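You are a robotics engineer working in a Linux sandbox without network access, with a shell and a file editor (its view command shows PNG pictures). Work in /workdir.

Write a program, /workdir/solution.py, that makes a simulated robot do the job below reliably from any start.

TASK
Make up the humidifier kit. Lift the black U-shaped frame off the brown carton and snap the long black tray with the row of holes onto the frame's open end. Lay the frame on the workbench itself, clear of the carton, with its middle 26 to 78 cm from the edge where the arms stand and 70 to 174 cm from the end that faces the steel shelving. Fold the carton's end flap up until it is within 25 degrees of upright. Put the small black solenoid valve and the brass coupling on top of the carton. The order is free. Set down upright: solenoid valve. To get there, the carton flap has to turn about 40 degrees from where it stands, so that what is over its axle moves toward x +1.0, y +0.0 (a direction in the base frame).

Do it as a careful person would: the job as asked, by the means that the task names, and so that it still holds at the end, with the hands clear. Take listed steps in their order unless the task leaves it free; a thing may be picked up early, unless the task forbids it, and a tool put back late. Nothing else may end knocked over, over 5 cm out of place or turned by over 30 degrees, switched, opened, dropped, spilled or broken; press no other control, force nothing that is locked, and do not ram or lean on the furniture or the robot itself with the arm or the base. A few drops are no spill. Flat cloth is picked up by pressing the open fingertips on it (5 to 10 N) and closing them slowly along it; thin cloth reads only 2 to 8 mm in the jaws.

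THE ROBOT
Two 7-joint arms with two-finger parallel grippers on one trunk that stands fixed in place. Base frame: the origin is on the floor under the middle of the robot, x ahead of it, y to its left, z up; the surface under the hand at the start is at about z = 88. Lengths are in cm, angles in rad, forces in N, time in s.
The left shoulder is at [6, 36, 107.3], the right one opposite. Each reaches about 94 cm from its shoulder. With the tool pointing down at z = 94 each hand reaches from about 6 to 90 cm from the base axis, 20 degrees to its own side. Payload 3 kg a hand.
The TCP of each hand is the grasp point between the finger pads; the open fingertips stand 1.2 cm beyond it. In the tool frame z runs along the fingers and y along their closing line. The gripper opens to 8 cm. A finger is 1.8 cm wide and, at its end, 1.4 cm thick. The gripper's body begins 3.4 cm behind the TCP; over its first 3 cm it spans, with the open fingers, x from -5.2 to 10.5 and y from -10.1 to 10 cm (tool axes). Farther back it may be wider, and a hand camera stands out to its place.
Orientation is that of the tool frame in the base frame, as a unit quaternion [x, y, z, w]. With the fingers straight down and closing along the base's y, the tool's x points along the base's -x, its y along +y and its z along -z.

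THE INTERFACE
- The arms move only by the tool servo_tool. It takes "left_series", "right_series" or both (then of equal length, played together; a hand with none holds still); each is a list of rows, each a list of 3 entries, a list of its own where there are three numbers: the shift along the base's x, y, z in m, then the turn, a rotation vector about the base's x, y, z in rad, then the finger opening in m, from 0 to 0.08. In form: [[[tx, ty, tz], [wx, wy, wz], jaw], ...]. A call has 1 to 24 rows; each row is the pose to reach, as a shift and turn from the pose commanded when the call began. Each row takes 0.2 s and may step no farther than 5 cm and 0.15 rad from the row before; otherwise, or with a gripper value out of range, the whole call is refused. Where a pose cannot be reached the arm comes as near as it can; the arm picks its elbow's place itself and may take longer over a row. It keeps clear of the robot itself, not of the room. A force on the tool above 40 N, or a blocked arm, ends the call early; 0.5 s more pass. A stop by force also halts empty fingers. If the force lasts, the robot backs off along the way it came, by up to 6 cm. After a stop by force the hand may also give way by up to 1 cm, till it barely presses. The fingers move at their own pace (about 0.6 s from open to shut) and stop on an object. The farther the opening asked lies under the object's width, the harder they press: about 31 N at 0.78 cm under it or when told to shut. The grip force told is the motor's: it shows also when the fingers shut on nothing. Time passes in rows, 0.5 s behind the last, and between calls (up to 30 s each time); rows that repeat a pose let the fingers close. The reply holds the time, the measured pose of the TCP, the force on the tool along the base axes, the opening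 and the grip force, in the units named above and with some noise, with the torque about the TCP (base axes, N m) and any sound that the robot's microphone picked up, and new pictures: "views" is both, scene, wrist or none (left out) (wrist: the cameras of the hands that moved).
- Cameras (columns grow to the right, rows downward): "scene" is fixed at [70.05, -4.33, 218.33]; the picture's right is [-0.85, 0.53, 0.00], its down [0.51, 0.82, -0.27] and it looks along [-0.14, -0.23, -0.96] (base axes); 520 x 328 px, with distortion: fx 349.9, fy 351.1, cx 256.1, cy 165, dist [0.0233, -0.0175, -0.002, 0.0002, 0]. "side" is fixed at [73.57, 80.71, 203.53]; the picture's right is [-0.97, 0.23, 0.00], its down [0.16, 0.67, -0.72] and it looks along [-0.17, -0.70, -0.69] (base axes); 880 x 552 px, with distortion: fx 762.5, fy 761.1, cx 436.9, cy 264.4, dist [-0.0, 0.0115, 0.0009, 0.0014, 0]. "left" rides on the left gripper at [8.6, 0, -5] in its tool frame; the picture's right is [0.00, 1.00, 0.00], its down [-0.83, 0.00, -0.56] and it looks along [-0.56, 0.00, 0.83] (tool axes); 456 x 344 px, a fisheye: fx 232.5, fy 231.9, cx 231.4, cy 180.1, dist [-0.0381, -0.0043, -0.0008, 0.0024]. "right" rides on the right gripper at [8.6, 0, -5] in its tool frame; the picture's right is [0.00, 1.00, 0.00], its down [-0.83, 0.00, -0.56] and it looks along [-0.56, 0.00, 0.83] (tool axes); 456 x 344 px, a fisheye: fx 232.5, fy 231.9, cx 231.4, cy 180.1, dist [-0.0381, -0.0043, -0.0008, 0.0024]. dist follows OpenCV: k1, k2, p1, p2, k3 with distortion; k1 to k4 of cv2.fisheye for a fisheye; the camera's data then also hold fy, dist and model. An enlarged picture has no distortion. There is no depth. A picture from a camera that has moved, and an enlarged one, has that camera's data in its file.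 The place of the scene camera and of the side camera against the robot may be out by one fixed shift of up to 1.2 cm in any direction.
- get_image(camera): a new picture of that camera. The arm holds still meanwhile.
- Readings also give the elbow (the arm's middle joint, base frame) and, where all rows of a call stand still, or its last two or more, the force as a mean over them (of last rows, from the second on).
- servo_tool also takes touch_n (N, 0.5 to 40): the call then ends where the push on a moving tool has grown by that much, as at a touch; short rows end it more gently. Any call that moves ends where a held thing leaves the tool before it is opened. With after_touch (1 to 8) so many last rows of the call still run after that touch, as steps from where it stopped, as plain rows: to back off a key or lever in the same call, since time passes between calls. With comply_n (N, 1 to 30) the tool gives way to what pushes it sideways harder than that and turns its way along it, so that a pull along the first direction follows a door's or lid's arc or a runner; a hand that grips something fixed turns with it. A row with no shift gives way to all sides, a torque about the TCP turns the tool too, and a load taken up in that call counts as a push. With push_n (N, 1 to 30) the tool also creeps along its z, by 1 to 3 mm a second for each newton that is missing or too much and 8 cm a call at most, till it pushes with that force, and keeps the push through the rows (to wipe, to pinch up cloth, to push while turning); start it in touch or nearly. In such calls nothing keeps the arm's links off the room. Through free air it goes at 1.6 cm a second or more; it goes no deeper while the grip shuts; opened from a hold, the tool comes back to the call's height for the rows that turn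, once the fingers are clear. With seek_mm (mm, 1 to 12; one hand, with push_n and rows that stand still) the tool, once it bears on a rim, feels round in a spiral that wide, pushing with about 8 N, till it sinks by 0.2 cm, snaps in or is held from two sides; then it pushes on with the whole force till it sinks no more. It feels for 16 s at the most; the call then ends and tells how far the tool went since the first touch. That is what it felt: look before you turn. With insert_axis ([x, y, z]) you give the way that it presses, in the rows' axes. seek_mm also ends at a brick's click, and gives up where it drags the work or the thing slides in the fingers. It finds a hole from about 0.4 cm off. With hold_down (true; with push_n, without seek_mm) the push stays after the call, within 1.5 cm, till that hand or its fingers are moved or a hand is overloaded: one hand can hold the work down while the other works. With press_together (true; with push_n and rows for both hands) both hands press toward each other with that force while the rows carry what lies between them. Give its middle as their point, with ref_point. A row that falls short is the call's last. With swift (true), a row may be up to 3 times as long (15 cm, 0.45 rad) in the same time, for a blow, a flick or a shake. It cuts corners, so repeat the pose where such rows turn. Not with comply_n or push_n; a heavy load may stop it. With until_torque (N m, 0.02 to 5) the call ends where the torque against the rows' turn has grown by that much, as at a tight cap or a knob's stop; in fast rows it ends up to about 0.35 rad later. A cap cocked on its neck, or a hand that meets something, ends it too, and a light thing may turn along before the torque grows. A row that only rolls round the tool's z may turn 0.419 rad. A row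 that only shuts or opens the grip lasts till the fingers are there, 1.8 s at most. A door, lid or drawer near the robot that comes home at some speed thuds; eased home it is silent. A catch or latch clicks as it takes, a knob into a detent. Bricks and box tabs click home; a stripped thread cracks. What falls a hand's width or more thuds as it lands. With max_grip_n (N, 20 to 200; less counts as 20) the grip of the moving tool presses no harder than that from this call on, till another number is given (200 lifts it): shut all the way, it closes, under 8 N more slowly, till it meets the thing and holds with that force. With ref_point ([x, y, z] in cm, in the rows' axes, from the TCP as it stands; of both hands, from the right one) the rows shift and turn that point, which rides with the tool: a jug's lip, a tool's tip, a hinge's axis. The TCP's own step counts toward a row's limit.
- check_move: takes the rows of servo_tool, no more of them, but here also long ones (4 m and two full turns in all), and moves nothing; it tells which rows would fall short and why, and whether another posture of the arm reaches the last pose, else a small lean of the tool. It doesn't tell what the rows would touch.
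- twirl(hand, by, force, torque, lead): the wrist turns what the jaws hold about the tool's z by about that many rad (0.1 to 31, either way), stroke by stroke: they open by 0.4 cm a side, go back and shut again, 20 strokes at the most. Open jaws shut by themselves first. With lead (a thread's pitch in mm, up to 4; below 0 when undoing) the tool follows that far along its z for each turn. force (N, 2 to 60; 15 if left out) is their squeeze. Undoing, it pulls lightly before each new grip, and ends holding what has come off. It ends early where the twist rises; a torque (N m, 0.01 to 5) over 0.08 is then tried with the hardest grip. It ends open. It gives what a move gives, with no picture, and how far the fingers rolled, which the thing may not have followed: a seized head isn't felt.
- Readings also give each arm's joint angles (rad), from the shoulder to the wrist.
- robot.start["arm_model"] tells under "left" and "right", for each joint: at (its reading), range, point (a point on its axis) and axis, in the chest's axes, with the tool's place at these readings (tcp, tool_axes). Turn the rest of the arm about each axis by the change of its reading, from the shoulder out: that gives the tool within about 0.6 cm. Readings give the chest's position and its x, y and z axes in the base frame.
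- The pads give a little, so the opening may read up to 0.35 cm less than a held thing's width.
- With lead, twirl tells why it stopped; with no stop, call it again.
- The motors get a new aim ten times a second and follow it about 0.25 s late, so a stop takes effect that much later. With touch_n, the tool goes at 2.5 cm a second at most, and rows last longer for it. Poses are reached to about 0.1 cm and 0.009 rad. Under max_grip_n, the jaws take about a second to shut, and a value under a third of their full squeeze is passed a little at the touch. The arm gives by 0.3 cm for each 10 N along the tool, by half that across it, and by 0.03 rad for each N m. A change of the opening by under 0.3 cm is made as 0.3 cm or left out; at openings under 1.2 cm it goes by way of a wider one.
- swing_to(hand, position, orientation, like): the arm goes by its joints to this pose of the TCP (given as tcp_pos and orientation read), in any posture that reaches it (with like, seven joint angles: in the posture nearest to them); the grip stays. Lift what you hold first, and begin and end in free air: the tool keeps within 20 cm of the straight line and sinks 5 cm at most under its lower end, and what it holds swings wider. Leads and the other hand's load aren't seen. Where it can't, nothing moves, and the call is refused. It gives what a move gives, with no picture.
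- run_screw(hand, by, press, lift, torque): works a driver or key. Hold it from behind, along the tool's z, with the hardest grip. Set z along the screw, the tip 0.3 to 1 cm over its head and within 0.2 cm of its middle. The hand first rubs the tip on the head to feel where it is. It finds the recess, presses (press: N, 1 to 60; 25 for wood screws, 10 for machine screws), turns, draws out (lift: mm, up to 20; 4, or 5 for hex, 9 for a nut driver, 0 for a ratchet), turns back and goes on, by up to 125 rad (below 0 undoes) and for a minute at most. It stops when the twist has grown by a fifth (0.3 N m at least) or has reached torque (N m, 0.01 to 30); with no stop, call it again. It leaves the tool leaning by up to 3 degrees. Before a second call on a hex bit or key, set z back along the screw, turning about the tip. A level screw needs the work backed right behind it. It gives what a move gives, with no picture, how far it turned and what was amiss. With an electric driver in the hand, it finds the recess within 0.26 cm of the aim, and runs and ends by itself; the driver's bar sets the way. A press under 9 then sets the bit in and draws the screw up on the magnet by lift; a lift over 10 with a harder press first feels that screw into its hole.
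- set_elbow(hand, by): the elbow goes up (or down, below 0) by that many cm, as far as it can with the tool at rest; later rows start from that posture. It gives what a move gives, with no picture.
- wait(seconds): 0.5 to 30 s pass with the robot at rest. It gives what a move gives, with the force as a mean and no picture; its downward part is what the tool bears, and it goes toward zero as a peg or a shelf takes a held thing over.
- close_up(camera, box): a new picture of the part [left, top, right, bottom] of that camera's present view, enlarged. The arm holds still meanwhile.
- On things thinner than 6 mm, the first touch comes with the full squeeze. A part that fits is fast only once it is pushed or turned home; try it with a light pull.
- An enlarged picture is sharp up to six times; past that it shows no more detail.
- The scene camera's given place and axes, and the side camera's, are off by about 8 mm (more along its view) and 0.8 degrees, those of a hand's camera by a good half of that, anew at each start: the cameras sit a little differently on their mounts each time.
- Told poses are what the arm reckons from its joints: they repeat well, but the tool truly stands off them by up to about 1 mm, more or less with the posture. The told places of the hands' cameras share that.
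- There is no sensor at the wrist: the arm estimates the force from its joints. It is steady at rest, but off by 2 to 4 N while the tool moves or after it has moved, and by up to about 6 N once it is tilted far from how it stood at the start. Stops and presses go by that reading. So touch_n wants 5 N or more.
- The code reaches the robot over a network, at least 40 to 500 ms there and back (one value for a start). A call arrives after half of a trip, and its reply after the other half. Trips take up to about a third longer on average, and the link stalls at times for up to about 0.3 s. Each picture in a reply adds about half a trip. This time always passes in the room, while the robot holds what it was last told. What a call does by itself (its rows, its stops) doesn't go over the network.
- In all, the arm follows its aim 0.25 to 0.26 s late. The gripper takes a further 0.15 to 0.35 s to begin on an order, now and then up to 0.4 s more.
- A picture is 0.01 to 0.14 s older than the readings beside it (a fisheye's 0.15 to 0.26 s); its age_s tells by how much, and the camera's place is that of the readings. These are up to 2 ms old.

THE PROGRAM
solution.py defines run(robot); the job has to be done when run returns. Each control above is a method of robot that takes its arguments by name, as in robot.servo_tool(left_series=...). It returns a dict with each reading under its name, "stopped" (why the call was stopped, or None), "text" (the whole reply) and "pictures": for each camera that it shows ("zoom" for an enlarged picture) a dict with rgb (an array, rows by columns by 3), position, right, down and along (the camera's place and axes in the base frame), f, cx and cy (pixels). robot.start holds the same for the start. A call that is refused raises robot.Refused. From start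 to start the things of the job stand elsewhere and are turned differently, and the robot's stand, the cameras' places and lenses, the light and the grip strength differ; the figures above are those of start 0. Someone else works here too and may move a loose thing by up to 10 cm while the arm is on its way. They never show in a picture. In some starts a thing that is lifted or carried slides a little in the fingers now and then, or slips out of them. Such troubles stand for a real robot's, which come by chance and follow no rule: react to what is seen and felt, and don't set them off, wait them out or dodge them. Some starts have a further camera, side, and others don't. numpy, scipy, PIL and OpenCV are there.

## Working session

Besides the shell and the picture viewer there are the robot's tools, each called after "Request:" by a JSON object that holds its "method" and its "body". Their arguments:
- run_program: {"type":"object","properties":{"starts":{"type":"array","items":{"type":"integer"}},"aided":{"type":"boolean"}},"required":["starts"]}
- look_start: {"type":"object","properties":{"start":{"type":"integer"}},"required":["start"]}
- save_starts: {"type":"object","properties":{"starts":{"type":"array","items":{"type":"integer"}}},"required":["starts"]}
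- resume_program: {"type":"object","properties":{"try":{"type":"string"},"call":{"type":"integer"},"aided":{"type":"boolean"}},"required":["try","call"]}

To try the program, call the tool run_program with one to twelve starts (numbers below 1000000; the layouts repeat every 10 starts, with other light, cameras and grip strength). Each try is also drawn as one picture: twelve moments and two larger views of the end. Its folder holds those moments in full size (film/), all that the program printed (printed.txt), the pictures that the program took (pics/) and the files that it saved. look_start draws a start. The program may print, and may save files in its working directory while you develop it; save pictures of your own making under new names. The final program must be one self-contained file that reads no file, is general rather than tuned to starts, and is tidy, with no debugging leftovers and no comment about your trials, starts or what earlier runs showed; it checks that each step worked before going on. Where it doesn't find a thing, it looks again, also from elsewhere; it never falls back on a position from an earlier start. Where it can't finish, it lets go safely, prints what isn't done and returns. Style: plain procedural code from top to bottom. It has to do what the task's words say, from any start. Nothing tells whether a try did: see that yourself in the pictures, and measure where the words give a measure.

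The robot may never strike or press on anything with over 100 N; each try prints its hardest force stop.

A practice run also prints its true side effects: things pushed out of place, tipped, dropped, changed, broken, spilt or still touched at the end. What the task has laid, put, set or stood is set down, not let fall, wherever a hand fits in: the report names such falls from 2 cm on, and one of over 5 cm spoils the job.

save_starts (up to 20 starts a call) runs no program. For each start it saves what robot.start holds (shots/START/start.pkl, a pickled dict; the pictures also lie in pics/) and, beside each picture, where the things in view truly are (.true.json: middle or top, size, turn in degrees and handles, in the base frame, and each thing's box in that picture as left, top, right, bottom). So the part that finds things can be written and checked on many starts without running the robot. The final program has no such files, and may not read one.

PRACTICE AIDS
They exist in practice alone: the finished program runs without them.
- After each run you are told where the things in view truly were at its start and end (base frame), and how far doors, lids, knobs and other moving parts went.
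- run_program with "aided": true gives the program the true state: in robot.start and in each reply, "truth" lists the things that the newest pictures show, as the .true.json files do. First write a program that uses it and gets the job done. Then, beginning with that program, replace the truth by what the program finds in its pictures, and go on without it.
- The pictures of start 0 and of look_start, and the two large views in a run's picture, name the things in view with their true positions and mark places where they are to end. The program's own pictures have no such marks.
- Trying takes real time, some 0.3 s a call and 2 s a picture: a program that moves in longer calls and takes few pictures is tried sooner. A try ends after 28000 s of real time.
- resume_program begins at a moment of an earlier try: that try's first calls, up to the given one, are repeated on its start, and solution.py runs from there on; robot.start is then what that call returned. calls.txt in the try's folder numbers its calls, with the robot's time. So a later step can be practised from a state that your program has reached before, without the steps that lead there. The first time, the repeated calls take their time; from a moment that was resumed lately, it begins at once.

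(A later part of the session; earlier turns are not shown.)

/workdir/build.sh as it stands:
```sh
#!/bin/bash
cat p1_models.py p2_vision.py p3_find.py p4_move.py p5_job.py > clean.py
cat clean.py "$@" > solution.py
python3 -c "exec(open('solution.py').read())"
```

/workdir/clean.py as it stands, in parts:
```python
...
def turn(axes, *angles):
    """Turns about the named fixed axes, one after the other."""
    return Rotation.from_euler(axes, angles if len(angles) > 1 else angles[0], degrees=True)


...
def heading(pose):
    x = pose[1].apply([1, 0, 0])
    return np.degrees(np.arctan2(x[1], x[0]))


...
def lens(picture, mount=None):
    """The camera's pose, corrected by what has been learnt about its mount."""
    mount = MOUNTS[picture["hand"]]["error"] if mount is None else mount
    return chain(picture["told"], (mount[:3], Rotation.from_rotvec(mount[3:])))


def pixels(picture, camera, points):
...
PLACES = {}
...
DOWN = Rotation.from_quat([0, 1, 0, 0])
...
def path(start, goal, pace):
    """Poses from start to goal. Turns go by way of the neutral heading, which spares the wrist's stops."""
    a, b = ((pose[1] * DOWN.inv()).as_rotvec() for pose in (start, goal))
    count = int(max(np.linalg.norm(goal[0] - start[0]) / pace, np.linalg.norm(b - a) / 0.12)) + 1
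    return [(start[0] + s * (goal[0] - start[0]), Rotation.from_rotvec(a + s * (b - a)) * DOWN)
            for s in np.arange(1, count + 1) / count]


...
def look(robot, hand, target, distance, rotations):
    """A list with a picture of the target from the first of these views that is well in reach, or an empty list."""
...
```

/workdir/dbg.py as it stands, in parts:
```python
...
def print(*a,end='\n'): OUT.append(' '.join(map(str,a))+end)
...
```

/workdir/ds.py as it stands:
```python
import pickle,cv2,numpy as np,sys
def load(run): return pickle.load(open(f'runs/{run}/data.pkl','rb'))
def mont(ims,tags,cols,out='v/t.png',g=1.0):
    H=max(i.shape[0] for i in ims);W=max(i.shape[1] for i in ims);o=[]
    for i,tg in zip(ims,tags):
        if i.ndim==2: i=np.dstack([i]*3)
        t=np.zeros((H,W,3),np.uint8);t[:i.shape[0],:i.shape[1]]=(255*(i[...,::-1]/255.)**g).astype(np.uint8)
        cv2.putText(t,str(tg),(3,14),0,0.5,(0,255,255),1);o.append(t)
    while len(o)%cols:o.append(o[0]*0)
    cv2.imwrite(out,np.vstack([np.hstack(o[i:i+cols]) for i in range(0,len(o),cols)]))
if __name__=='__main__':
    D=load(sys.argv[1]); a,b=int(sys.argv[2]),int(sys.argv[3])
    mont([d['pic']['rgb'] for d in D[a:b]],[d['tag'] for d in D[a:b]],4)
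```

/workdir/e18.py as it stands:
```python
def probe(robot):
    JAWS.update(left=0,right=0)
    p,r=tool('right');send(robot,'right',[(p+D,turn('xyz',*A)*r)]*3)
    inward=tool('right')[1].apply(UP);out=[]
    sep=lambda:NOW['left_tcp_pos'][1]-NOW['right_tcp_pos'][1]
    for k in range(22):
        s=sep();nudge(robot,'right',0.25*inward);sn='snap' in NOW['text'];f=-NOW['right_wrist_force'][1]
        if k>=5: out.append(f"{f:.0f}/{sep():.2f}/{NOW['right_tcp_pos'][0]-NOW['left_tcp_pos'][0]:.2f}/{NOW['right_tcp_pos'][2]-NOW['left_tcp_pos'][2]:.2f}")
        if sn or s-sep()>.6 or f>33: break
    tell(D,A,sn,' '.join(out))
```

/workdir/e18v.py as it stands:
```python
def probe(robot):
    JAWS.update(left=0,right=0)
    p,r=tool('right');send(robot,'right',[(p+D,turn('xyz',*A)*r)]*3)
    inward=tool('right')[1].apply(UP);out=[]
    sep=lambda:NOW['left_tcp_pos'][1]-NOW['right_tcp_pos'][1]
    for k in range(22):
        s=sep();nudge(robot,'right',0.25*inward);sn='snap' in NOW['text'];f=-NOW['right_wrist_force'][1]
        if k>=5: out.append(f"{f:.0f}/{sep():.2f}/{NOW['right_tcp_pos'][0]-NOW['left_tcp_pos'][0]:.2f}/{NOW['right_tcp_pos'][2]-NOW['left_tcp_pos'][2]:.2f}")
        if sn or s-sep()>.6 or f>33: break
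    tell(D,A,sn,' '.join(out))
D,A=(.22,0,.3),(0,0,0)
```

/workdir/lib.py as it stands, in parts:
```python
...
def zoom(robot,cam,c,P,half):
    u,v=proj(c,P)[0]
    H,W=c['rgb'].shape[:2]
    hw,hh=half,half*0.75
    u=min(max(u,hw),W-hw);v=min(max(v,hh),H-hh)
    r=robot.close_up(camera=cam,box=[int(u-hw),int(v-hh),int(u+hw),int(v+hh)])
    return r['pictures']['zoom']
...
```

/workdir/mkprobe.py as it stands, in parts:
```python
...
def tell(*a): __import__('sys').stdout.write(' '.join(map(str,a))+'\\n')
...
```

View /workdir/runs/054_start64/film.png

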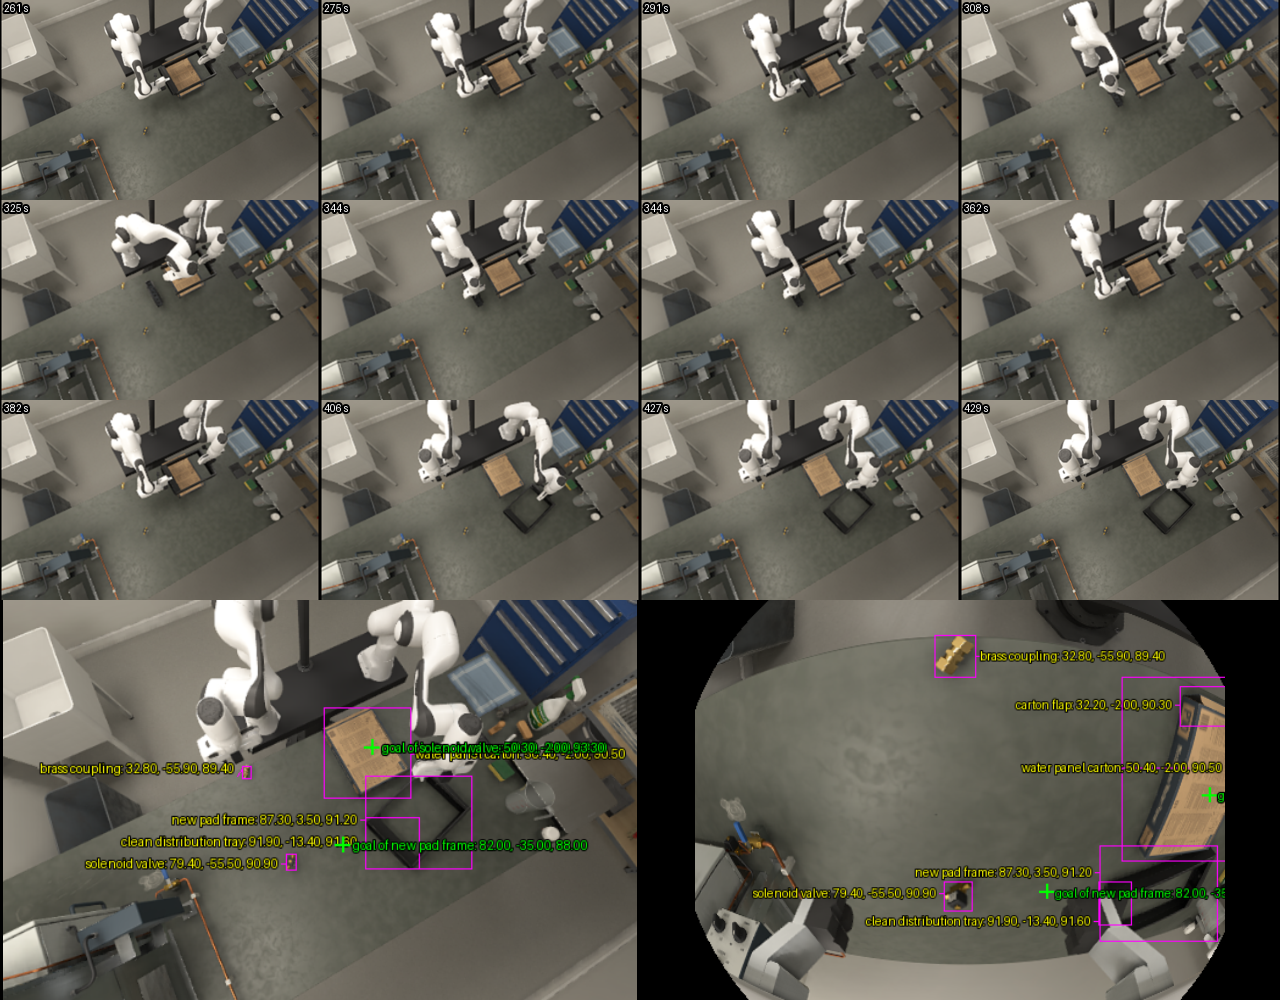

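```bash
cd /workdir && grep -l "coupling slipped" runs/*/log.txt runs/*/printed.txt 2>/dev/null | sort -u; for f in $(grep -l "coupling slipped" runs/*/log.txt); do echo == $f; grep -n -B4 -A9 "coupling slipped" $f | cut -c1-170; done | head -150
```

```text
runs/015_start13/log.txt
runs/015_start13/printed.txt
runs/020_start31/log.txt
runs/020_start31/printed.txt
runs/020_start37/log.txt
runs/020_start37/printed.txt
runs/023_start35/log.txt
runs/023_start35/printed.txt
runs/023_start37/log.txt
runs/023_start37/printed.txt
runs/023_start40/log.txt
runs/023_start40/printed.txt
runs/023_start42/log.txt
runs/023_start42/printed.txt
runs/023_start44/log.txt
runs/023_start44/printed.txt
runs/029_start54/log.txt
runs/029_start54/printed.txt
runs/029_start55/log.txt
runs/029_start55/printed.txt
runs/029_start57/log.txt
runs/029_start57/printed.txt
runs/029_start58/log.txt
runs/029_start58/printed.txt
runs/030_start42/log.txt
runs/030_start42/printed.txt
runs/030_start55/log.txt
runs/030_start55/printed.txt
runs/041_start61/log.txt
runs/041_start61/printed.txt
runs/041_start63/log.txt
runs/041_start63/printed.txt
runs/041_start68/log.txt
runs/041_start68/printed.txt
== runs/015_start13/log.txt
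29-[392|38|c220] rec coupling 13 True [0.86, 0.86, 0.86, 0.4, 0.9] [67.97, -75.3, 89.3] [-0.0, 0.0, 68.6] err[0.07, -0.1, -0.1] y-111.0 t0 2s
30-[400|39|c225] hover coupling 0.86 [-0.15, 0.07, -0.0]  err[-0.08, -0.02, -0.1] y-111.0 t0
31-[408|39|c229] took coupling w 5.2 g 23.9 slant 0
32-[410|39|c231] STOP right stopped in row 3 (right hand): the held thing left the tool; the commanded pose is now the measured  [67.79, -75.17, 96.6]
33:Setback: the coupling slipped out of the hand.
34-[427|42|c243] rec coupling 13 True [0.93, 0.93, 0.93, 0.43, 0.94] [67.91, -74.92, 89.3] [-0.0, 0.0, 73.3] err[0.11, -0.02, -0.1] y-106.0 t0 2s
35-[435|43|c248] hover coupling 0.87 [-0.23, 0.06, 0.0]  err[-0.12, 0.04, -0.1] y-106.0 t0
36-[443|43|c252] took coupling w 5.2 g 22.7 slant 0
37-[450|43|c255] STOP right stopped in row 23 (right hand): the held thing left the tool; the commanded pose is now the measured [48.25, -22.81, 97.02]
38:Setback: the coupling slipped out of the hand.
39-[467|46|c265] rec coupling 13 True [0.94, 0.94, 0.94, 0.44, 0.94] [46.54, -27.19, 89.3] [-0.0, -0.0, 75.3] 2s
40-[475|47|c270] hover coupling 0.77 [-0.17, 0.06, -0.0] 
41-[483|47|c274] took coupling w 5.2 g 23.2 slant 0
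42-[490|48|c279] load coupling 0.72 delta [0.11, -0.35, -0.14] [-1.1, -0.1, 0.0] used  err[0.2, 0.16, -0.17] y-60.0 t180 w 5.2
43-[496|48|c281] STOP right stopped in row 20 (right hand): the force on the tool changed by as much as was asked; the commanded [40.19, -2.22, 94.62]
44-[500|48|c283] set coupling [40.42, -1.95, 94.3] [0.0, 0.0, 120.0]
45-[515|51|c293] rec coupling 13 True [0.9, 0.9, 0.9, 0.42, 0.94] [40.36, -2.09, 94.3] [-0.0, -0.0, 120.1] err[0.16, 0.01, -0.1] y-60.0 t180 2s
46-[535|54|c305] rec valve 13 True [0.73, 0.73, 0.73, 0.45, 0.75] [74.05, -29.7, 88.0] [0.0, 0.0, 8.0] err[0.15, -0.4, 0.05] y8.0 t0 5s
47-[548|55|c310] hover valve 0.72 [0.01, -0.03, -0.0]  err[0.16, -0.43, 0.05] y8.0 t0
== runs/020_start31/log.txt
25-[299|34|c184] rec coupling 13 True 0.92 [68.64, -58.82, 89.3] [0.0, -0.0, 18.3] err[0.04, -0.02, -0.1] y-162.0 t0 0s
26-[304|35|c188] hover coupling 0.84 [-0.12, 0.15, -0.0]  err[-0.08, 0.14, -0.1] y-162.0 t0
27-[312|35|c192] took coupling w 5.2 g 24.7 slant 0
28-[317|35|c194] STOP right stopped in row 22 (right hand): the held thing left the tool; the commanded [49.64, -20.44, 97.75]
29:Setback: the coupling slipped out of the hand.
30-[332|38|c204] rec coupling 13 True [0.93, 0.42, 0.39, 0.94] [49.2, -24.91, 89.3] [0.0, 0.0, 80.1] err[0.1, -0.01, 0.0] y-100.0 t120 2s
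31-[340|39|c208] hover coupling 0.83 [-0.08, -0.0, 0.0]  err[0.02, -0.01, 0.0] y-100.0 t120
32-[348|39|c212] took coupling w 2.16 g 22.9 slant 0
33-[362|39|c217] set coupling [40.63, -2.08, 94.3] [0.0, 0.0, 30.0]
34-[375|42|c226] rec coupling 13 True 0.91 [40.68, -2.01, 94.3] [0.0, 0.0, 29.3] err[0.08, -0.01, 0.0] y-150.0 t120 0s
35-[390|45|c236] rec valve 13 True 0.84 [74.05, -32.73, 88.0] [-0.0, 0.0, 97.8] err[-0.35, -0.13, 0.05] y-81.0 t0 0s
36-[395|46|c240] hover valve 0.74 [-0.09, -0.05, -0.0]  err[-0.44, -0.18, 0.05] y-81.0 t0
37-[403|46|c244] took valve w 3.2 g 25.0 slant 0
38-[417|46|c249] set valve [50.63, -2.12, 93.0] [0.0, 0.0, 120.0]
== runs/020_start37/log.txt
25-[292|34|c182] rec coupling 13 True 0.91 [38.65, -70.0, 89.3] [-0.0, -0.0, 133.5] err[-0.05, 0.0, -0.1] y134.0 t0 0s
26-[298|35|c186] hover coupling 0.84 [-0.04, -0.07, 0.0]  err[-0.09, -0.07, -0.1] y134.0 t0
27-[306|35|c190] took coupling w 5.19 g 22.5 slant 0
28-[310|35|c192] STOP right stopped in row 20 (right hand): the held thing left the tool; the commanded [39.57, -32.64, 92.85]
29:Setback: the coupling slipped out of the hand.
30-[327|38|c202] rec coupling 13 True [0.9, 0.42, 0.29, 0.92] [39.24, -38.24, 89.3] [-0.0, 0.0, 135.5] err[-0.06, -0.04, -0.1] y136.0 t0 2s
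31-[334|39|c206] hover coupling 0.75 [-0.05, 0.02, 0.0]  err[-0.11, -0.02, -0.1] y136.0 t0
32-[341|39|c210] took coupling w 5.19 g 22.6 slant 0
33-[355|39|c215] set coupling [40.41, 3.18, 94.3] [0.0, 0.0, 150.0]
34-[369|42|c224] rec coupling 13 True 0.9 [40.46, 3.27, 94.3] [0.0, 0.0, 149.8] err[0.06, 0.07, -0.1] y150.0 t0 0s
35-[384|45|c233] rec valve 13 True 0.81 [52.67, -50.93, 88.0] [-0.0, 0.0, 32.0] err[-0.23, 0.27, 0.05] y-148.0 t0 0s
36-[390|46|c237] hover valve 0.63 [0.06, -0.09, -0.0]  err[-0.17, 0.19, 0.05] y-148.0 t0
37-[398|46|c241] took valve w 3.19 g 23.0 slant 0
38-[400|46|c243] STOP right stopped in row 6 (right hand): the held thing left the tool; the commanded  [52.44, -43.14, 95.19]
== runs/023_start35/log.txt
31-[414|41|c221] rec coupling 13 True 0.91 [41.17, -72.74, 89.3] [0.0, 0.0, 66.8] err[-0.03, -0.04, -0.1] y-113.0 t0 0s
32-[422|42|c226] hover coupling 0.85 [-0.12, 0.09, 0.0]  err[-0.15, 0.04, -0.1] y-113.0 t0
33-[430|42|c230] took coupling w 5.2 g 34.1 slant 0 seat [-0.0, -0.0, 0.3] [-180.0, 0.0, 90.0] j4 2.358
34-[439|42|c233] STOP right stopped in row 9 (right hand): the held thing left the tool; the commanded  [40.77, -6.42, 97.72]
35:Setback: the coupling slipped out of the hand.
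36-[457|45|c243] rec coupling 13 True [0.9, 0.47, 0.56, 0.92] [40.62, -9.87, 89.3] [-0.0, 0.0, 130.0] err[-0.08, -0.07, -0.1] y-50.0 t0 2s
37-[469|46|c248] hover coupling 0.66 [0.2, -0.18, -0.0]  err[0.12, -0.24, -0.1] y-50.0 t0
38-[476|46|c252] took coupling w 2.99 g 34.3 slant 0 seat [-0.0, -0.0, 0.7] [-180.0, 0.0, -0.0] j4 2.601
39-[492|46|c257] set coupling [40.62, 8.11, 94.3] [0.0, 0.0, -120.0]
40-[508|49|c266] rec coupling 13 True 0.9 [40.41, 7.75, 94.3] [0.0, 0.0, -120.3] err[-0.09, -0.05, -0.1] y60.0 t0 0s
41-[526|52|c275] rec valve 13 True 0.85 [51.95, -42.57, 88.0] [-0.0, 0.0, 86.1] err[0.35, -0.07, 0.05] y86.0 t0 0s
42-[534|53|c280] hover valve 0.81 [-0.04, 0.03, 0.0]  err[0.31, -0.05, 0.05] y86.0 t0
43-[542|53|c284] took valve w 3.2 g 34.0 slant 0 seat [-0.0, -0.0, 4.0] [-180.0, 0.0, 90.0] j4 2.496
44-[559|53|c290] set valve [50.62, 8.12, 93.0] [0.0, 0.0, 120.0]
== runs/023_start37/log.txt
28-[326|38|c201] rec coupling 13 True [0.92, 0.33, 0.31, 0.91] [34.37, -76.32, 89.3] [0.0, 0.0, 143.3] err[-0.03, -0.02, -0.1] y143.0 t0 2s
29-[337|39|c206] hover coupling 0.81 [0.11, 0.15, 0.0]  err[0.08, 0.12, -0.1] y143.0 t0
30-[344|39|c210] took coupling w 5.19 g 38.3 slant 0 seat [-0.0, -0.0, 0.3] [-180.0, 0.0, -90.0] j4 2.41
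31-[347|39|c213] STOP right stopped in row 10 (right hand): the held thing left the tool; the commanded [35.62, -59.9, 92.82]
32:Setback: the coupling slipped out of the hand.
33-[362|42|c223] rec coupling 13 True [0.9, 0.31, 0.39, 0.92] [35.18, -64.84, 89.3] [-0.0, 0.0, 161.6] err[-0.02, -0.14, -0.1] y161.0 t0 2s
34-[373|43|c228] hover coupling 0.8 [0.06, 0.21, -0.0]  err[0.04, 0.07, -0.1] y161.0 t0
35-[379|43|c232] took coupling w 5.22 g 37.7 slant 0 seat [-0.0, -0.0, 0.3] [-180.0, 0.0, -90.0] j4 2.679
36-[385|43|c234] STOP right stopped in row 24 (right hand): the held thing left the tool; the commanded [38.82, -16.45, 97.71]
37:Setback: the coupling slipped out of the hand.
38-[401|46|c244] rec coupling 13 True [0.9, 0.46, 0.4, 0.91] [40.04, -17.69, 89.3] [0.0, 0.0, 110.6] err[0.04, 0.01, -0.1] y-69.0 t0 2s
39-[412|47|c249] hover coupling 0.8 [-0.1, 0.02, -0.0]  err[-0.06, 0.02, -0.1] y-69.0 t0
40-[419|47|c253] took coupling w 2.15 g 38.1 slant 10 seat [-0.0, -0.0, 0.3] [180.0, 10.0, 180.0] j4 2.763
41-[431|47|c258] set coupling [40.29, 3.09, 94.3] [0.0, 0.0, 60.0]
42-[445|50|c267] rec coupling 13 True 0.93 [40.37, 3.16, 94.3] [0.0, -0.0, 60.4] err[0.07, -0.04, -0.1] y-120.0 t0 0s
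43-[461|53|c276] rec valve 13 True 0.83 [52.67, -50.91, 88.0] [0.0, 0.0, 32.4] err[-0.23, 0.29, 0.05] y-148.0 t0 0s
44-[468|54|c281] hover valve 0.7 [0.04, -0.03, -0.0]  err[-0.2, 0.26, 0.05] y-148.0 t0
45-[476|54|c285] took valve w 3.19 g 37.5 slant 0 seat [-0.0, -0.0, 4.0] [-180.0, 0.0, 90.0] j4 2.398
46-[491|54|c291] set valve [50.29, 3.14, 93.0] [0.0, 0.0, 120.0]
== runs/023_start40/log.txt
25-[333|34|c191] rec coupling 13 True 0.86 [67.05, -82.88, 89.3] [-0.0, -0.0, 117.8] err[0.05, -0.08, -0.1] y117.0 t0 0s
26-[342|35|c196] hover coupling 0.85 [-0.12, 0.01, -0.0]  err[-0.07, -0.08, -0.1] y117.0 t0
27-[350|35|c200] took coupling w 5.19 g 35.8 slant 0 seat [-0.0, -0.0, 0.3] [-180.0, 0.0, 90.0] j4 1.1
28-[358|35|c203] STOP right stopped in row 8 (right hand): the held thing left the tool; the commanded  [50.76, -22.04, 97.66]
29:Setback: the coupling slipped out of the hand.
30-[376|38|c213] rec coupling 13 True [0.83, 0.39, 0.36, 0.87] [60.44, -24.09, 89.3] [-0.0, 0.0, 120.9] err[0.04, 0.01, 0.0] y121.0 t120 2s
31-[385|39|c218] hover coupling 0.82 [-0.17, -0.05, 0.0]  err[-0.13, -0.04, 0.0] y121.0 t120
32-[393|39|c222] took coupling w 5.19 g 36.1 slant 0 seat [-0.0, -0.0, 0.7] [-180.0, 0.0, 90.0] j4 2.183
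33-[406|39|c227] set coupling [45.39, -2.11, 94.3] [0.0, 0.0, 120.0]
34-[421|42|c236] rec coupling 13 True 0.9 [45.65, -1.97, 94.3] [-0.0, 0.0, 119.7] err[0.05, 0.03, -0.0] y120.0 t120 0s
35-[438|45|c247] rec valve 13 True 0.79 [79.06, -31.12, 88.0] [-0.0, -0.0, 80.6] err[0.46, -0.12, 0.05] y80.0 t0 0s
36-[446|46|c252] hover valve 0.79 [-0.08, 0.06, -0.0]  err[0.38, -0.06, 0.05] y80.0 t0
37-[454|46|c256] took valve w 3.21 g 36.1 slant 0 seat [-0.0, -0.0, 4.0] [-180.0, 0.0, 90.0] j4 1.354
38-[457|46|c258] STOP right stopped in row 9 (right hand): the held thing left the tool; the commanded  [69.99, -20.1, 100.2]
== runs/023_start42/log.txt
25-[297|34|c186] rec coupling 13 True 0.9 [36.04, -64.92, 89.3] [0.0, 0.0, 146.3] err[0.04, -0.02, -0.1] y-34.0 t0 0s
26-[306|35|c191] hover coupling 0.85 [0.08, 0.05, 0.0]  err[0.12, 0.03, -0.1] y-34.0 t0
27-[313|35|c195] took coupling w 5.21 g 37.2 slant 0 seat [-0.0, -0.0, 0.3] [-180.0, 0.0, -90.0] j4 2.655
28-[318|35|c197] STOP right stopped in row 24 (right hand): the held thing left the tool; the commanded [39.28, -17.67, 97.69]
29:Setback: the coupling slipped out of the hand.
30-[333|38|c207] rec coupling 13 False [0.33, 0.31, 0.33, 0.36]  2s
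31-[354|42|c225] rec coupling 34 True [0.95, 0.67, 0.66, 0.95] [58.79, -26.19, 89.3] [0.0, 0.0, 54.5] err[0.19, 0.01, 0.0] y54.0 t120 3s
32-[371|45|c234] rec coupling 13 True 0.91 [58.72, -26.18, 89.3] [-0.0, 0.0, 54.5] err[0.12, 0.02, 0.0] y54.0 t120 0s
33-[379|46|c239] hover coupling 0.81 [-0.07, 0.03, 0.0]  err[0.05, 0.05, 0.0] y54.0 t120
34-[386|46|c243] took coupling w 2.17 g 37.3 slant 10 seat [-0.0, -0.0, 0.3] [180.0, 10.0, 180.0] j4 2.351
35-[388|46|c245] STOP right stopped in row 4 (right hand): the held thing left the tool; the commanded  [56.53, -23.41, 96.82]
36:Setback: the coupling slipped out of the hand.
37-[405|49|c255] rec coupling 13 True [0.9, 0.36, 0.35, 0.91] [61.66, -24.78, 89.3] [-0.0, 0.0, 80.6] err[0.16, 0.02, 0.0] y81.0 t120 2s
38-[414|50|c260] hover coupling 0.72 [-0.14, 0.03, 0.0]  err[0.02, 0.05, 0.0] y81.0 t120
39-[422|50|c264] took coupling w 2.17 g 37.3 slant 10 seat [-0.0, -0.0, 0.3] [180.0, 10.0, 180.0] j4 2.192
40-[435|50|c269] set coupling [40.31, -2.15, 94.3] [0.0, 0.0, 30.0]
41-[448|53|c278] rec coupling 13 True 0.91 [40.5, -2.06, 94.3] [0.0, -0.0, 29.0] err[0.1, 0.04, 0.0] y30.0 t120 0s
42-[464|56|c287] rec valve 13 True 0.75 [54.84, -48.07, 88.0] [0.0, 0.0, 160.5] err[-0.06, -0.37, 0.05] y-19.0 t0 0s
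43-[472|57|c292] hover valve 0.73 [-0.0, -0.05, -0.0]  err[-0.06, -0.42, 0.05] y-19.0 t0
44-[479|57|c296] took valve w 3.19 g 36.6 slant 0 seat [-0.0, -0.0, 4.0] [-180.0, 0.0, 90.0] j4 2.358
45-[494|57|c302] set valve [50.31, -2.18, 93.0] [0.0, 0.0, 120.0]
== runs/023_start44/log.txt
25-[338|34|c192] rec coupling 13 True 0.9 [32.9, -55.94, 89.3] [-0.0, 0.0, 144.5] err[0.1, -0.04, -0.1] y145.0 t0 0s
26-[348|35|c197] hover coupling 0.76 [0.04, 0.07, -0.0]  err[0.14, 0.03, -0.1] y145.0 t0
27-[355|35|c201] took coupling w 5.21 g 34.4 slant 0 seat [-0.0, -0.0, 0.3] [-180.0, 0.0, -90.0] j4 2.909
28-[359|35|c203] STOP right stopped in row 17 (right hand): the held thing left the tool; the commanded [39.95, -25.03, 97.33]
29:Setback: the coupling slipped out of the hand.
30-[375|38|c213] rec coupling 13 True [0.86, 0.42, 0.32, 0.89] [33.66, -28.14, 89.3] [-0.0, 0.0, 58.5] err[-0.04, 0.06, 0.0] y-121.0 t120 4s
31-[385|39|c218] hover coupling 0.78 [0.0, 0.03, 0.0]  err[-0.04, 0.09, 0.0] y-121.0 t120
32-[393|39|c222] took coupling w 5.21 g 33.7 slant 0 seat [-0.0, -0.0, 0.3] [-180.0, 0.0, 90.0] j4 3.011
33-[406|39|c227] set coupling [45.22, -1.91, 94.3] [0.0, 0.0, 120.0]
34-[421|42|c236] rec coupling 13 True 0.88 [45.26, -1.85, 94.3] [0.0, 0.0, 120.4] err[-0.04, 0.05, -0.0] y-60.0 t120 0s
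35-[438|45|c249] rec valve 13 True 0.84 [79.19, -55.72, 88.0] [0.0, -0.0, 130.5] err[-0.21, -0.22, 0.05] y-49.0 t0 0s
36-[447|46|c254] hover valve 0.0 [0.06, -0.27, -0.0]  err[6.05, -7.99, 0.05] y-49.0 t0
37-Setback: the valve is no longer where it was.
38-[464|49|c268] rec valve 13 True [0.75, 0.32, 0.28, 0.79] [73.01, -48.15, 88.0] [0.0, 0.0, 132.2] err[-0.19, -0.15, 0.05] y-49.0 t0 6s
== runs/029_start54/log.txt
37-[404|45|c249] rec coupling 13 True 0.89 [32.74, -55.9, 89.3] [-0.0, 0.0, 144.7] 0s
38-[413|46|c254] hover coupling 0.73 [0.07, 0.06, 0.0] 
39-[420|46|c258] took coupling w 5.21 g 34.0 slant 0 lean 0
40-[424|46|c260] STOP right stopped in row 18 (right hand): the held thing left the tool; the commanded [41.35, -23.39, 97.65]
41:Setback: the coupling slipped out of the hand.
42-[438|49|c270] rec coupling 13 True [0.9, 0.36, 0.35, 0.92] [41.95, -30.42, 89.3] [-0.0, 0.0, 56.2] 2s
43-[449|50|c275] hover coupling 0.77 [-0.12, 0.12, 0.0] 
44-[456|50|c279] took coupling w 5.21 g 34.1 slant 0 lean 0
45-[465|50|c282] down True -0.09 w 5.21
46-[468|50|c284] set coupling [45.59, -7.12, 94.3] [0.0, 0.0, 120.0]
47-[482|53|c293] rec coupling 13 True 0.89 [45.69, -6.93, 94.3] [0.0, -0.0, 119.6] 0s
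48-[496|56|c302] rec carton 13 True 0.97 [50.53, -1.86, 93.0] [0.0, 0.0, -0.2] 0s
```

```bash
cd /workdir && ls runs/041_start61; cat dl.py; python3 -c "
import json
d=json.load(open('shots/0/pics/000_right.true.json')) if __import__('os').path.exists('shots/0/pics/000_right.true.json') else None
print(json.dumps(d)[:1800])"; ls shots | head -50
```

```text
calls.txt
data.pkl
film
film.png
log.txt
pics
printed.txt
solution.py
import sys,pickle,time
exec(open('clean.py').read())
from ds import mont
NAMES={'frame':'new pad frame','kit':'new pad frame','tray':'clean distribution tray','valve':'solenoid valve','coupling':'brass coupling','carton':'water panel carton'}
def data(run): return pickle.load(open(f'runs/{run}/data.pkl','rb'))
def pic(D,i):
    d=D['log'][i];MOUNTS.clear();MOUNTS.update({h:dict(m) for h,m in d['mounts'].items()});BENCH_COLOUR.clear();BENCH_COLOUR.update(d['colour'])
    PLACES.clear();PLACES.update(d['places']);HELD.clear();HELD.update(d['held'])
    p=develop(d['raw'],d['hand'],d['tool'],d['jaw']);p['truth']=d['truth'];p['n']=i;return p
def draw(p,things,k=2,crop=None,g=0.7):
    im=(255*(p['rgb']/255.)**g).astype(np.uint8)
    im[np.isnan(p['maps'][...,0])]//=np.array([1,2,2],np.uint8)
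    im=cv2.resize(im,None,fx=k,fy=k,interpolation=cv2.INTER_CUBIC)
    cam=lens(p)
    for n,ps in things.items():
        m=outline(p,cam,SHAPES[n],ps,{a:b for a,b in things.items() if a!=n})
        for (u,v),t in zip(pixels(p,cam,m[0]),m[2]):
            cv2.circle(im,(int(((u+.5)*k-.5)*8),int(((v+.5)*k-.5)*8)),6,[(0,255,0),(255,0,0),(0,255,255)][t],-1,shift=3)
    if crop is not None:
        u,v=(pixels(p,cam,np.array(crop[0],float))*k).astype(int);h=crop[1]
        im=cv2.copyMakeBorder(im,h,h,h,h,0)[v:v+2*h,u:u+2*h]
    return im
def show(ps): return np.round(ps[0],2).tolist(),np.round(ps[1].as_euler('xyz',degrees=True),2).tolist()
if __name__=='__main__':
    D=data(sys.argv[1]);ids=[int(a) for a in sys.argv[3:]]
    ims=[]
    for i in ids:
        p=pic(D,i);ims.append(draw(p,dict(PLACES),k=1))
    mont(ims,ids,int(sys.argv[2]))
{"time_s": 0.0, "things": [{"name": "new pad frame", "centre": [53.0, -4.8, 95.8], "size": [27.2, 5.7, 39.6], "yaw": 180.0, "tilt": 90, "foot_top_z": [93.0, 98.7], "box": [270, 44, 477, 226]}, {"name": "grey workbench", "top": [82.0, -35.0, 88.0], "size": [104.0, 52.0], "yaw": -90.0}, {"name": "carton flap", "centre": [31.1, -2.0, 89.7], "moves": "turns", "axis": [0.0, -1.0, 0.0], "pivot": [32.7, -2.0, 88.1], "now": 45.0, "shut_open": [0.0, 170.0], "box": [332, -5, 456, 68]}, {"name": "brass coupling", "centre": [67.0, -82.8, 89.4], "size": [5.2, 3.1, 2.7], "yaw": 117.0, "tilt": 0, "foot_top_z": [88.0, 90.7], "box": [35, 179, 50, 197]}, {"name": "water panel carton", "centre": [50.1, -2.0, 90.5], "size": [34.6, 26.4, 5.0], "yaw": 0.0, "tilt": 0, "foot_top_z": [88.0, 93.0], "box": [296, 5, 471, 199]}, {"name": "solenoid valve", "centre": [78.6, -31.0, 90.9], "size": [6.8, 4.0, 5.9], "yaw": 80.0, "tilt": 0, "foot_top_z": [88.0, 93.9], "box":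 [223, 227, 253, 253]}, {"name": "clean distribution tray", "centre": [55.0, -35.0, 90.5], "size": [26.4, 7.1, 5.0], "yaw": 0.0, "tilt": 0, "foot_top_z": [88.0, 93.0], "box": [188, 60, 242, 210]}, {"name": "tuck tongue", "centre": [30.1, -2.0, 91.9], "moves": "turns", "axis": [0.0, -1.0, 0.0], "pivot": [29.5, -2.0, 91.3], "now": -0.0, "shut_open": [0.0, 95.0], "box": [351, 1, 450, 52]}]}
0
1
2
3
4
5
6
7
8
9
```

```bash
cd /workdir && grep -l close_up *.py; for f in $(grep -l close_up *.py); do echo "== $f"; cat $f | head -40; done; ls -t v | head -20; ls runs | tr '\n' ' '
```

```text
lib.py
== lib.py
import numpy as np, cv2, pickle
from scipy.spatial.transform import Rotation as Rot
S={}
def note(r):
    S['r']=r
    if r.get('stopped'): print('STOPPED',r['stopped'][:90])
    return r
def pose(h):
    r=S['r']; return np.array(r[h+'_tcp_pos'],float), Rot.from_quat(r[h+'_orientation'])
def init(robot):
    S['r']=robot.start
    S['cmd']={h:pose(h) for h in ('left','right')}
    S['jaw']={h:robot.start[h+'_width'] for h in ('left','right')}
def axes(z,x):
    z=np.array(z,float);z/=np.linalg.norm(z);x=np.array(x,float);x-=z*(x@z);x/=np.linalg.norm(x)
    return Rot.from_matrix(np.c_[x,np.cross(z,x),z])
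def down(yaw):
    return Rot.from_euler('z',yaw,degrees=True)*Rot.from_quat([0,1,0,0])
def go(robot,h,p=None,R=None,jaw=None,step=4.0,astep=0.13,hold=1,**kw):
    p0,R0=S['cmd'][h]
    p=p0 if p is None else np.array(p,float); R=R0 if R is None else R
    jaw=S['jaw'][h] if jaw is None else jaw
    d=p-p0; w=(R*R0.inv()).as_rotvec()
    n=max(1,int(np.ceil(max(np.linalg.norm(d)/step,np.linalg.norm(w)/astep))))
    fr=[(i+1)/n for i in range(n)]+[1.0]*hold
    done=0
    while fr:
        part,fr=fr[:24],fr[24:]
        rows=[[list(d*(f-done)/100),list(w*(f-done)),jaw/100] for f in part]
        k=dict(kw)
        if fr: k.pop('views',None)
        r=note(robot.servo_tool(**{h+'_series':rows},**k))
        done=part[-1]
        S['jaw'][h]=jaw
        if r['stopped']:
            S['cmd']={k:pose(k) for k in ('left','right')}; return r
    S['cmd'][h]=(p,R)
    e=np.linalg.norm(pose(h)[0]-p)
    if e>0.5: print('off',h,p,pose(h)[0])
    return r
jump.png
t.png
t2.png
m_left.png
m_right.png
m_side.png
m_scene.png
002_start0 003_start0 004_start0 005_start0 005_start1 005_start2 005_start3 006_start1 007_start1 008_start0 009_start3 010_start3 011_start0 011_start11 011_start12 011_start13 011_start14 011_start15 012_start0 013_start12 014_start12 015_start12 015_start13 016_start13 016_start15 016_start24 016_start26 017_start15 018_start15 019_start15 020_start30 020_start31 020_start32 020_start33 020_start34 020_start35 020_start36 020_start37 020_start38 020_start39 021_start30 022_start35 023_start30 023_start31 023_start35 023_start37 023_start39 023_start40 023_start41 023_start42 023_start43 023_start44 024_start44 025_start44 026_start41 027_start41 028_start13 028_start31 028_start35 028_start37 028_start40 028_start42 028_start43 028_start44 029_start50 029_start51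 029_start52 029_start53 029_start54 029_start55 029_start56 029_start57 029_start58 029_start59 030_start35 030_start37 030_start40 030_start42 030_start44 030_start54 030_start55 030_start57 030_start58 031_start40 032_start52 033_start52 034_start52 035_start52 036_start52 037_start52 038_start52 039_start52 040_start52 041_start60 041_start61 041_start62 041_start63 041_start64 041_start65 041_start66 041_start67 041_start68 041_start69 042_start64 043_start64 044_start64 045_start64 046_start64 047_start64 048_start64 049_start64 050_start64 051_start64 052_start64 053_start51 053_start60 053_start61 053_start62 053_start63 053_start64 053_start66 053_start67 053_start68 053_start69 054_start64 
```

```bash
cd /workdir && for s in 61 63 68; do echo == $s; grep -n coupling runs/041_start$s/log.txt | cut -c1-150; grep -B1 "coupling slipped" runs/041_start$s/log.txt | cut -c1-170;  tail -2 runs/041_start$s/log.txt; done; cat v.sh; cat mont.py; cat ds.py | head -30
```

```text
== 61
3:[74|10|c49] rec coupling 34 True [0.95, 0.8, 0.5, 0.95] [68.69, -59.21, 89.3] [-0.0, 0.0, 16.8] 13s
56:[674|59|c435] rec coupling 13 True 0.87 [68.61, -58.83, 89.3] [-0.0, -0.0, 18.0] 0s
57:[684|60|c441] hover coupling 0.87 [-0.07, 0.03, 0.0] 
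58:[692|60|c445] took coupling w 5.22 g 30.7 slant 0 lean 0
60:Setback: the coupling slipped out of the hand.
61:[712|63|c460] rec coupling 13 True [0.93, 0.92, 0.56, 0.95] [59.27, -59.21, 89.3] [-0.0, 0.0, 14.2] 2s
62:[724|64|c466] hover coupling 0.86 [-0.06, 0.08, 0.0] 
63:[731|64|c470] took coupling w 5.22 g 31.1 slant 0 lean 0
65:Setback: the coupling slipped out of the hand.
66:[751|67|c485] rec coupling 13 True [0.89, 0.56, 0.53, 0.92] [53.03, -55.25, 89.3] [0.0, -0.0, 40.7] 2s
67:[762|68|c491] hover coupling 0.87 [-0.13, 0.02, 0.0] 
68:[769|68|c495] took coupling w 5.19 g 31.3 slant 0 lean 0
70:[788|68|c504] set coupling [40.55, -7.35, 94.3] [0.0, 0.0, 120.0]
71:[804|71|c516] rec coupling 13 True 0.89 [40.59, -7.38, 94.3] [-0.0, -0.0, 119.5] 0s
76:[889|84|c579] rec coupling 13 True 0.91 [40.58, -7.37, 94.3] [0.0, 0.0, 119.9] 0s
[694|60|c447] STOP right stopped in row 9 (right hand): the held thing left the tool; the commanded  [53.77, -58.83, 92.8]
Setback: the coupling slipped out of the hand.
--
[734|64|c472] STOP right stopped in row 7 (right hand): the held thing left the tool; the commanded  [49.22, -59.14, 92.84]
Setback: the coupling slipped out of the hand.
The kit is made up.
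[894|84|c581] real 1227
== 63
3:[66|10|c49] rec coupling 34 True [0.93, 0.53, 0.48, 0.94] [67.09, -66.71, 89.3] [0.0, -0.0, 68.7] 13s
35:[423|45|c291] rec coupling 13 True 0.91 [67.17, -66.96, 89.3] [0.0, -0.0, 67.8] 0s
36:[430|46|c297] hover coupling 0.8 [-0.21, 0.13, 0.0] 
37:[437|46|c301] took coupling w 5.2 g 36.3 slant 0 lean 0
39:Setback: the coupling slipped out of the hand.
40:[461|49|c318] rec coupling 13 True 0.9 [40.26, -66.87, 89.3] [0.0, 0.0, 65.8] 0s
41:[469|50|c324] hover coupling 0.82 [-0.11, 0.09, 0.0] 
42:[476|50|c328] took coupling w 5.2 g 36.2 slant 0 lean 0
44:[494|50|c337] set coupling [40.42, -6.8, 94.3] [0.0, 0.0, 120.0]
45:[508|53|c349] rec coupling 13 True 0.9 [40.59, -6.76, 94.3] [0.0, -0.0, 120.4] 0s
50:[582|66|c412] rec coupling 13 True 0.9 [40.61, -6.76, 94.3] [0.0, 0.0, 119.8] 0s
[441|46|c303] STOP right stopped in row 16 (right hand): the held thing left the tool; the commanded [40.44, -66.79, 92.71]
Setback: the coupling slipped out of the hand.
The kit is made up.
[587|66|c414] real 869
== 68
3:[68|10|c49] rec coupling 34 True [0.96, 0.63, 0.49, 0.96] [30.58, -64.15, 89.3] [0.0, -0.0, 51.8] 12s
35:[434|45|c289] rec coupling 13 True 0.89 [30.4, -63.96, 89.3] [0.0, 0.0, 52.0] 0s
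36:[442|46|c295] hover coupling 0.86 [-0.1, 0.07, 0.0] 
37:[449|46|c299] took coupling w 5.2 g 36.7 slant 0 lean 0
39:Setback: the coupling slipped out of the hand.
40:[474|49|c318] rec coupling 13 True [0.85, 0.55, 0.3, 0.91] [28.76, -55.94, 89.3] [0.0, -0.0, 56.1] 2s
41:[484|50|c324] hover coupling 0.85 [-0.1, 0.06, 0.0] 
42:[491|50|c328] took coupling w 5.2 g 36.9 slant 0 lean 0
44:[508|50|c337] set coupling [40.87, -7.07, 94.3] [0.0, 0.0, 120.0]
45:[523|53|c349] rec coupling 13 True 0.89 [41.06, -6.99, 94.3] [-0.0, 0.0, 119.5] 0s
50:[601|66|c412] rec coupling 13 True 0.89 [41.02, -7.02, 94.3] [0.0, -0.0, 119.8] 0s
[453|46|c303] STOP right stopped in row 7 (right hand): the held thing left the tool; the commanded  [32.15, -54.15, 92.73]
Setback: the coupling slipped out of the hand.
The kit is made up.
[606|66|c414] real 870
v () 
{ 
    cp e18.py e18v.py;
    echo "D,A=$1,$2" >> e18v.py;
    python3 mkprobe.py 041_start64 27 e18v.py
}
import pickle,cv2,numpy as np,sys
for cam,sc,cols in (('scene',1,3),('side',0.7,3),('right',1,4),('left',1,4)):
    ims=[]
    for i in range(10):
        s=pickle.load(open(f'shots/{i}/start.pkl','rb'))
        im=cv2.resize(s['pictures'][cam]['rgb'],None,fx=sc,fy=sc,interpolation=cv2.INTER_AREA)[:,:,::-1].copy()
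        cv2.putText(im,str(i),(5,20),0,0.7,(0,255,255),2)
        ims.append(im)
    while len(ims)%cols: ims.append(ims[0]*0)
    cv2.imwrite(f'v/m_{cam}.png',np.vstack([np.hstack(ims[i:i+cols]) for i in range(0,len(ims),cols)]))
import pickle,cv2,numpy as np,sys
def load(run): return pickle.load(open(f'runs/{run}/data.pkl','rb'))
def mont(ims,tags,cols,out='v/t.png',g=1.0):
    H=max(i.shape[0] for i in ims);W=max(i.shape[1] for i in ims);o=[]
    for i,tg in zip(ims,tags):
        if i.ndim==2: i=np.dstack([i]*3)
        t=np.zeros((H,W,3),np.uint8);t[:i.shape[0],:i.shape[1]]=(255*(i[...,::-1]/255.)**g).astype(np.uint8)
        cv2.putText(t,str(tg),(3,14),0,0.5,(0,255,255),1);o.append(t)
    while len(o)%cols:o.append(o[0]*0)
    cv2.imwrite(out,np.vstack([np.hstack(o[i:i+cols]) for i in range(0,len(o),cols)]))
if __name__=='__main__':
    D=load(sys.argv[1]); a,b=int(sys.argv[2]),int(sys.argv[3])
    mont([d['pic']['rgb'] for d in D[a:b]],[d['tag'] for d in D[a:b]],4)
```

```bash
cd /workdir && cat > e23.py <<'E'
def probe(robot):
    target=PLACES['coupling'][0];ims=[]
    h=heading(PLACES['coupling'])
    for lean,aside in ((20,-60),(20,30),(-15,-60),(-15,30),(-15,75),(-15,-105),(-15,-15)):
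        ps=look(robot,'right',target,15,[turn('yz',lean,aside)*DOWN])
        if not ps: tell('no',lean,aside);continue
        u,v=pixels(ps[0],lens(ps[0]),target)
        r=robot.close_up(camera='right',box=[int(u-56),int(v-42),int(u+56),int(v+42)])
        ims.append(r['pictures']['zoom']['rgb'])
    tell([ (o['tilt'],o['yaw'],o['centre']) for n,o in TRUTH.items() if 'coupl' in n])
    pickle.dump(ims,open('zoom.pkl','wb'))
E
python3 mkprobe.py 041_start61 83 e23.py; tail -3 runs/041_start61/calls.txt | cut -c1-200
```

```text
579 889.2 s servo_tool
580 889.6 s check_move
581 894.4 s servo_tool
```

Request:
{"method": "resume_program", "body": {"try": "041_start61", "call": 579, "aided": true}}

```text
start 61: the program ran to its end; ended at 936 s after 36 calls; force stops 0; side effects: pipe coupling tipped; picture: runs/055_start61/film.png
truly, at the start (base frame, cm): new pad frame middle [48.0, -4.8, 95.8], turned 180.0 degrees; grey workbench top [77.0, -35.0, 88.0], turned -90.0 degrees; carton flap middle [26.1, -2.0, 89.7], turned to 45.0 degrees (shut 0.0, open 170.0); brass coupling middle [68.6, -58.8, 89.4], turned -162.0 degrees; water panel carton middle [45.1, -2.0, 90.5], turned 0.0 degrees; solenoid valve middle [74.4, -32.6, 90.9], turned -81.0 degrees; clean distribution tray middle [50.0, -35.0, 90.5], turned 0.0 degrees; tuck tongue middle [25.1, -2.0, 91.9], turned to -0.0 degrees (shut 0.0, open 95.0)
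truly, at the end (base frame, cm): new pad frame middle [80.9, 0.0, 91.2], turned -180.0 degrees; grey workbench top [77.0, -35.0, 88.0], turned -90.0 degrees; carton flap middle [27.5, -2.0, 90.3], turned to 18.5 degrees (shut 0.0, open 170.0); brass coupling middle [40.6, -7.3, 94.4], turned -60.0 degrees; water panel carton middle [45.6, -2.0, 90.5], turned 0.0 degrees; solenoid valve middle [53.5, 2.8, 95.9], turned -60.0 degrees; tuck tongue middle [27.5, -2.0, 92.7], turned to 0.3 degrees (shut 0.0, open 95.0); ink pad middle [60.4, 48.5, 88.6], turned -90.0 degrees; rubber stamp middle [64.0, 60.0, 91.9], turned -86.0 degrees; cleaning cloth middle [40.5, 70.4, 88.3], its own corners [[26.1, 83.5, 88.3], [27.5, 56.7, 88.6], [54.7, 57.8, 88.1], [54.0, 84.4, 88.3]], 96% lying open; clean distribution tray middle [80.9, -17.5, 91.6], turned 0.0 degrees; ink pad lid middle [67.8, 48.5, 88.2], turned to 180.0 degrees (shut 0.0, open 180.0)
truly, parts that move: carton flap turns from 0 (shut) to 170 (open) degrees: 45 at the start, 18.4 to 45 on the way, 18.5 at the end; tuck tongue turns from 0 (shut) to 95 (open) degrees: -0 at the start, -0 to 0.4 on the way, 0.3 at the end; ink pad lid turns from 0 (shut) to 180 (open) degrees: 180 at the start, 180 to 180 on the way, 180 at the end; parcel scale tare button slides from 0 (shut) to 2 (open) mm: -0 at the start, -0 to -0 on the way, -0 at the end; power switch turns from 0 (shut) to 70 (open) degrees: 0 at the start, 0 to 0 on the way, 0 at the end; humidity dial turns from 0 (shut) to 270 (open) degrees: 0 at the start, 0 to 0 on the way, 0 at the end; water valve lever turns from 0 (shut) to 90 (open) degrees: 0 at the start, 0 to 0 on the way, 0 at the end
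[(180, -60.0, [40.6, -7.3, 94.4])]
```

```bash
cd /workdir && python3 - <<'E'
import pickle
from ds import mont
ims=pickle.load(open('runs/055_start61/zoom.pkl','rb'));print([i.shape for i in ims])
import cv2
mont([cv2.resize(i,None,fx=.7,fy=.7,interpolation=cv2.INTER_AREA) for i in ims],range(len(ims)),3)
E
```

```text
[(456, 456, 3), (456, 456, 3), (456, 456, 3), (456, 456, 3), (456, 456, 3), (456, 456, 3), (456, 456, 3)]
```

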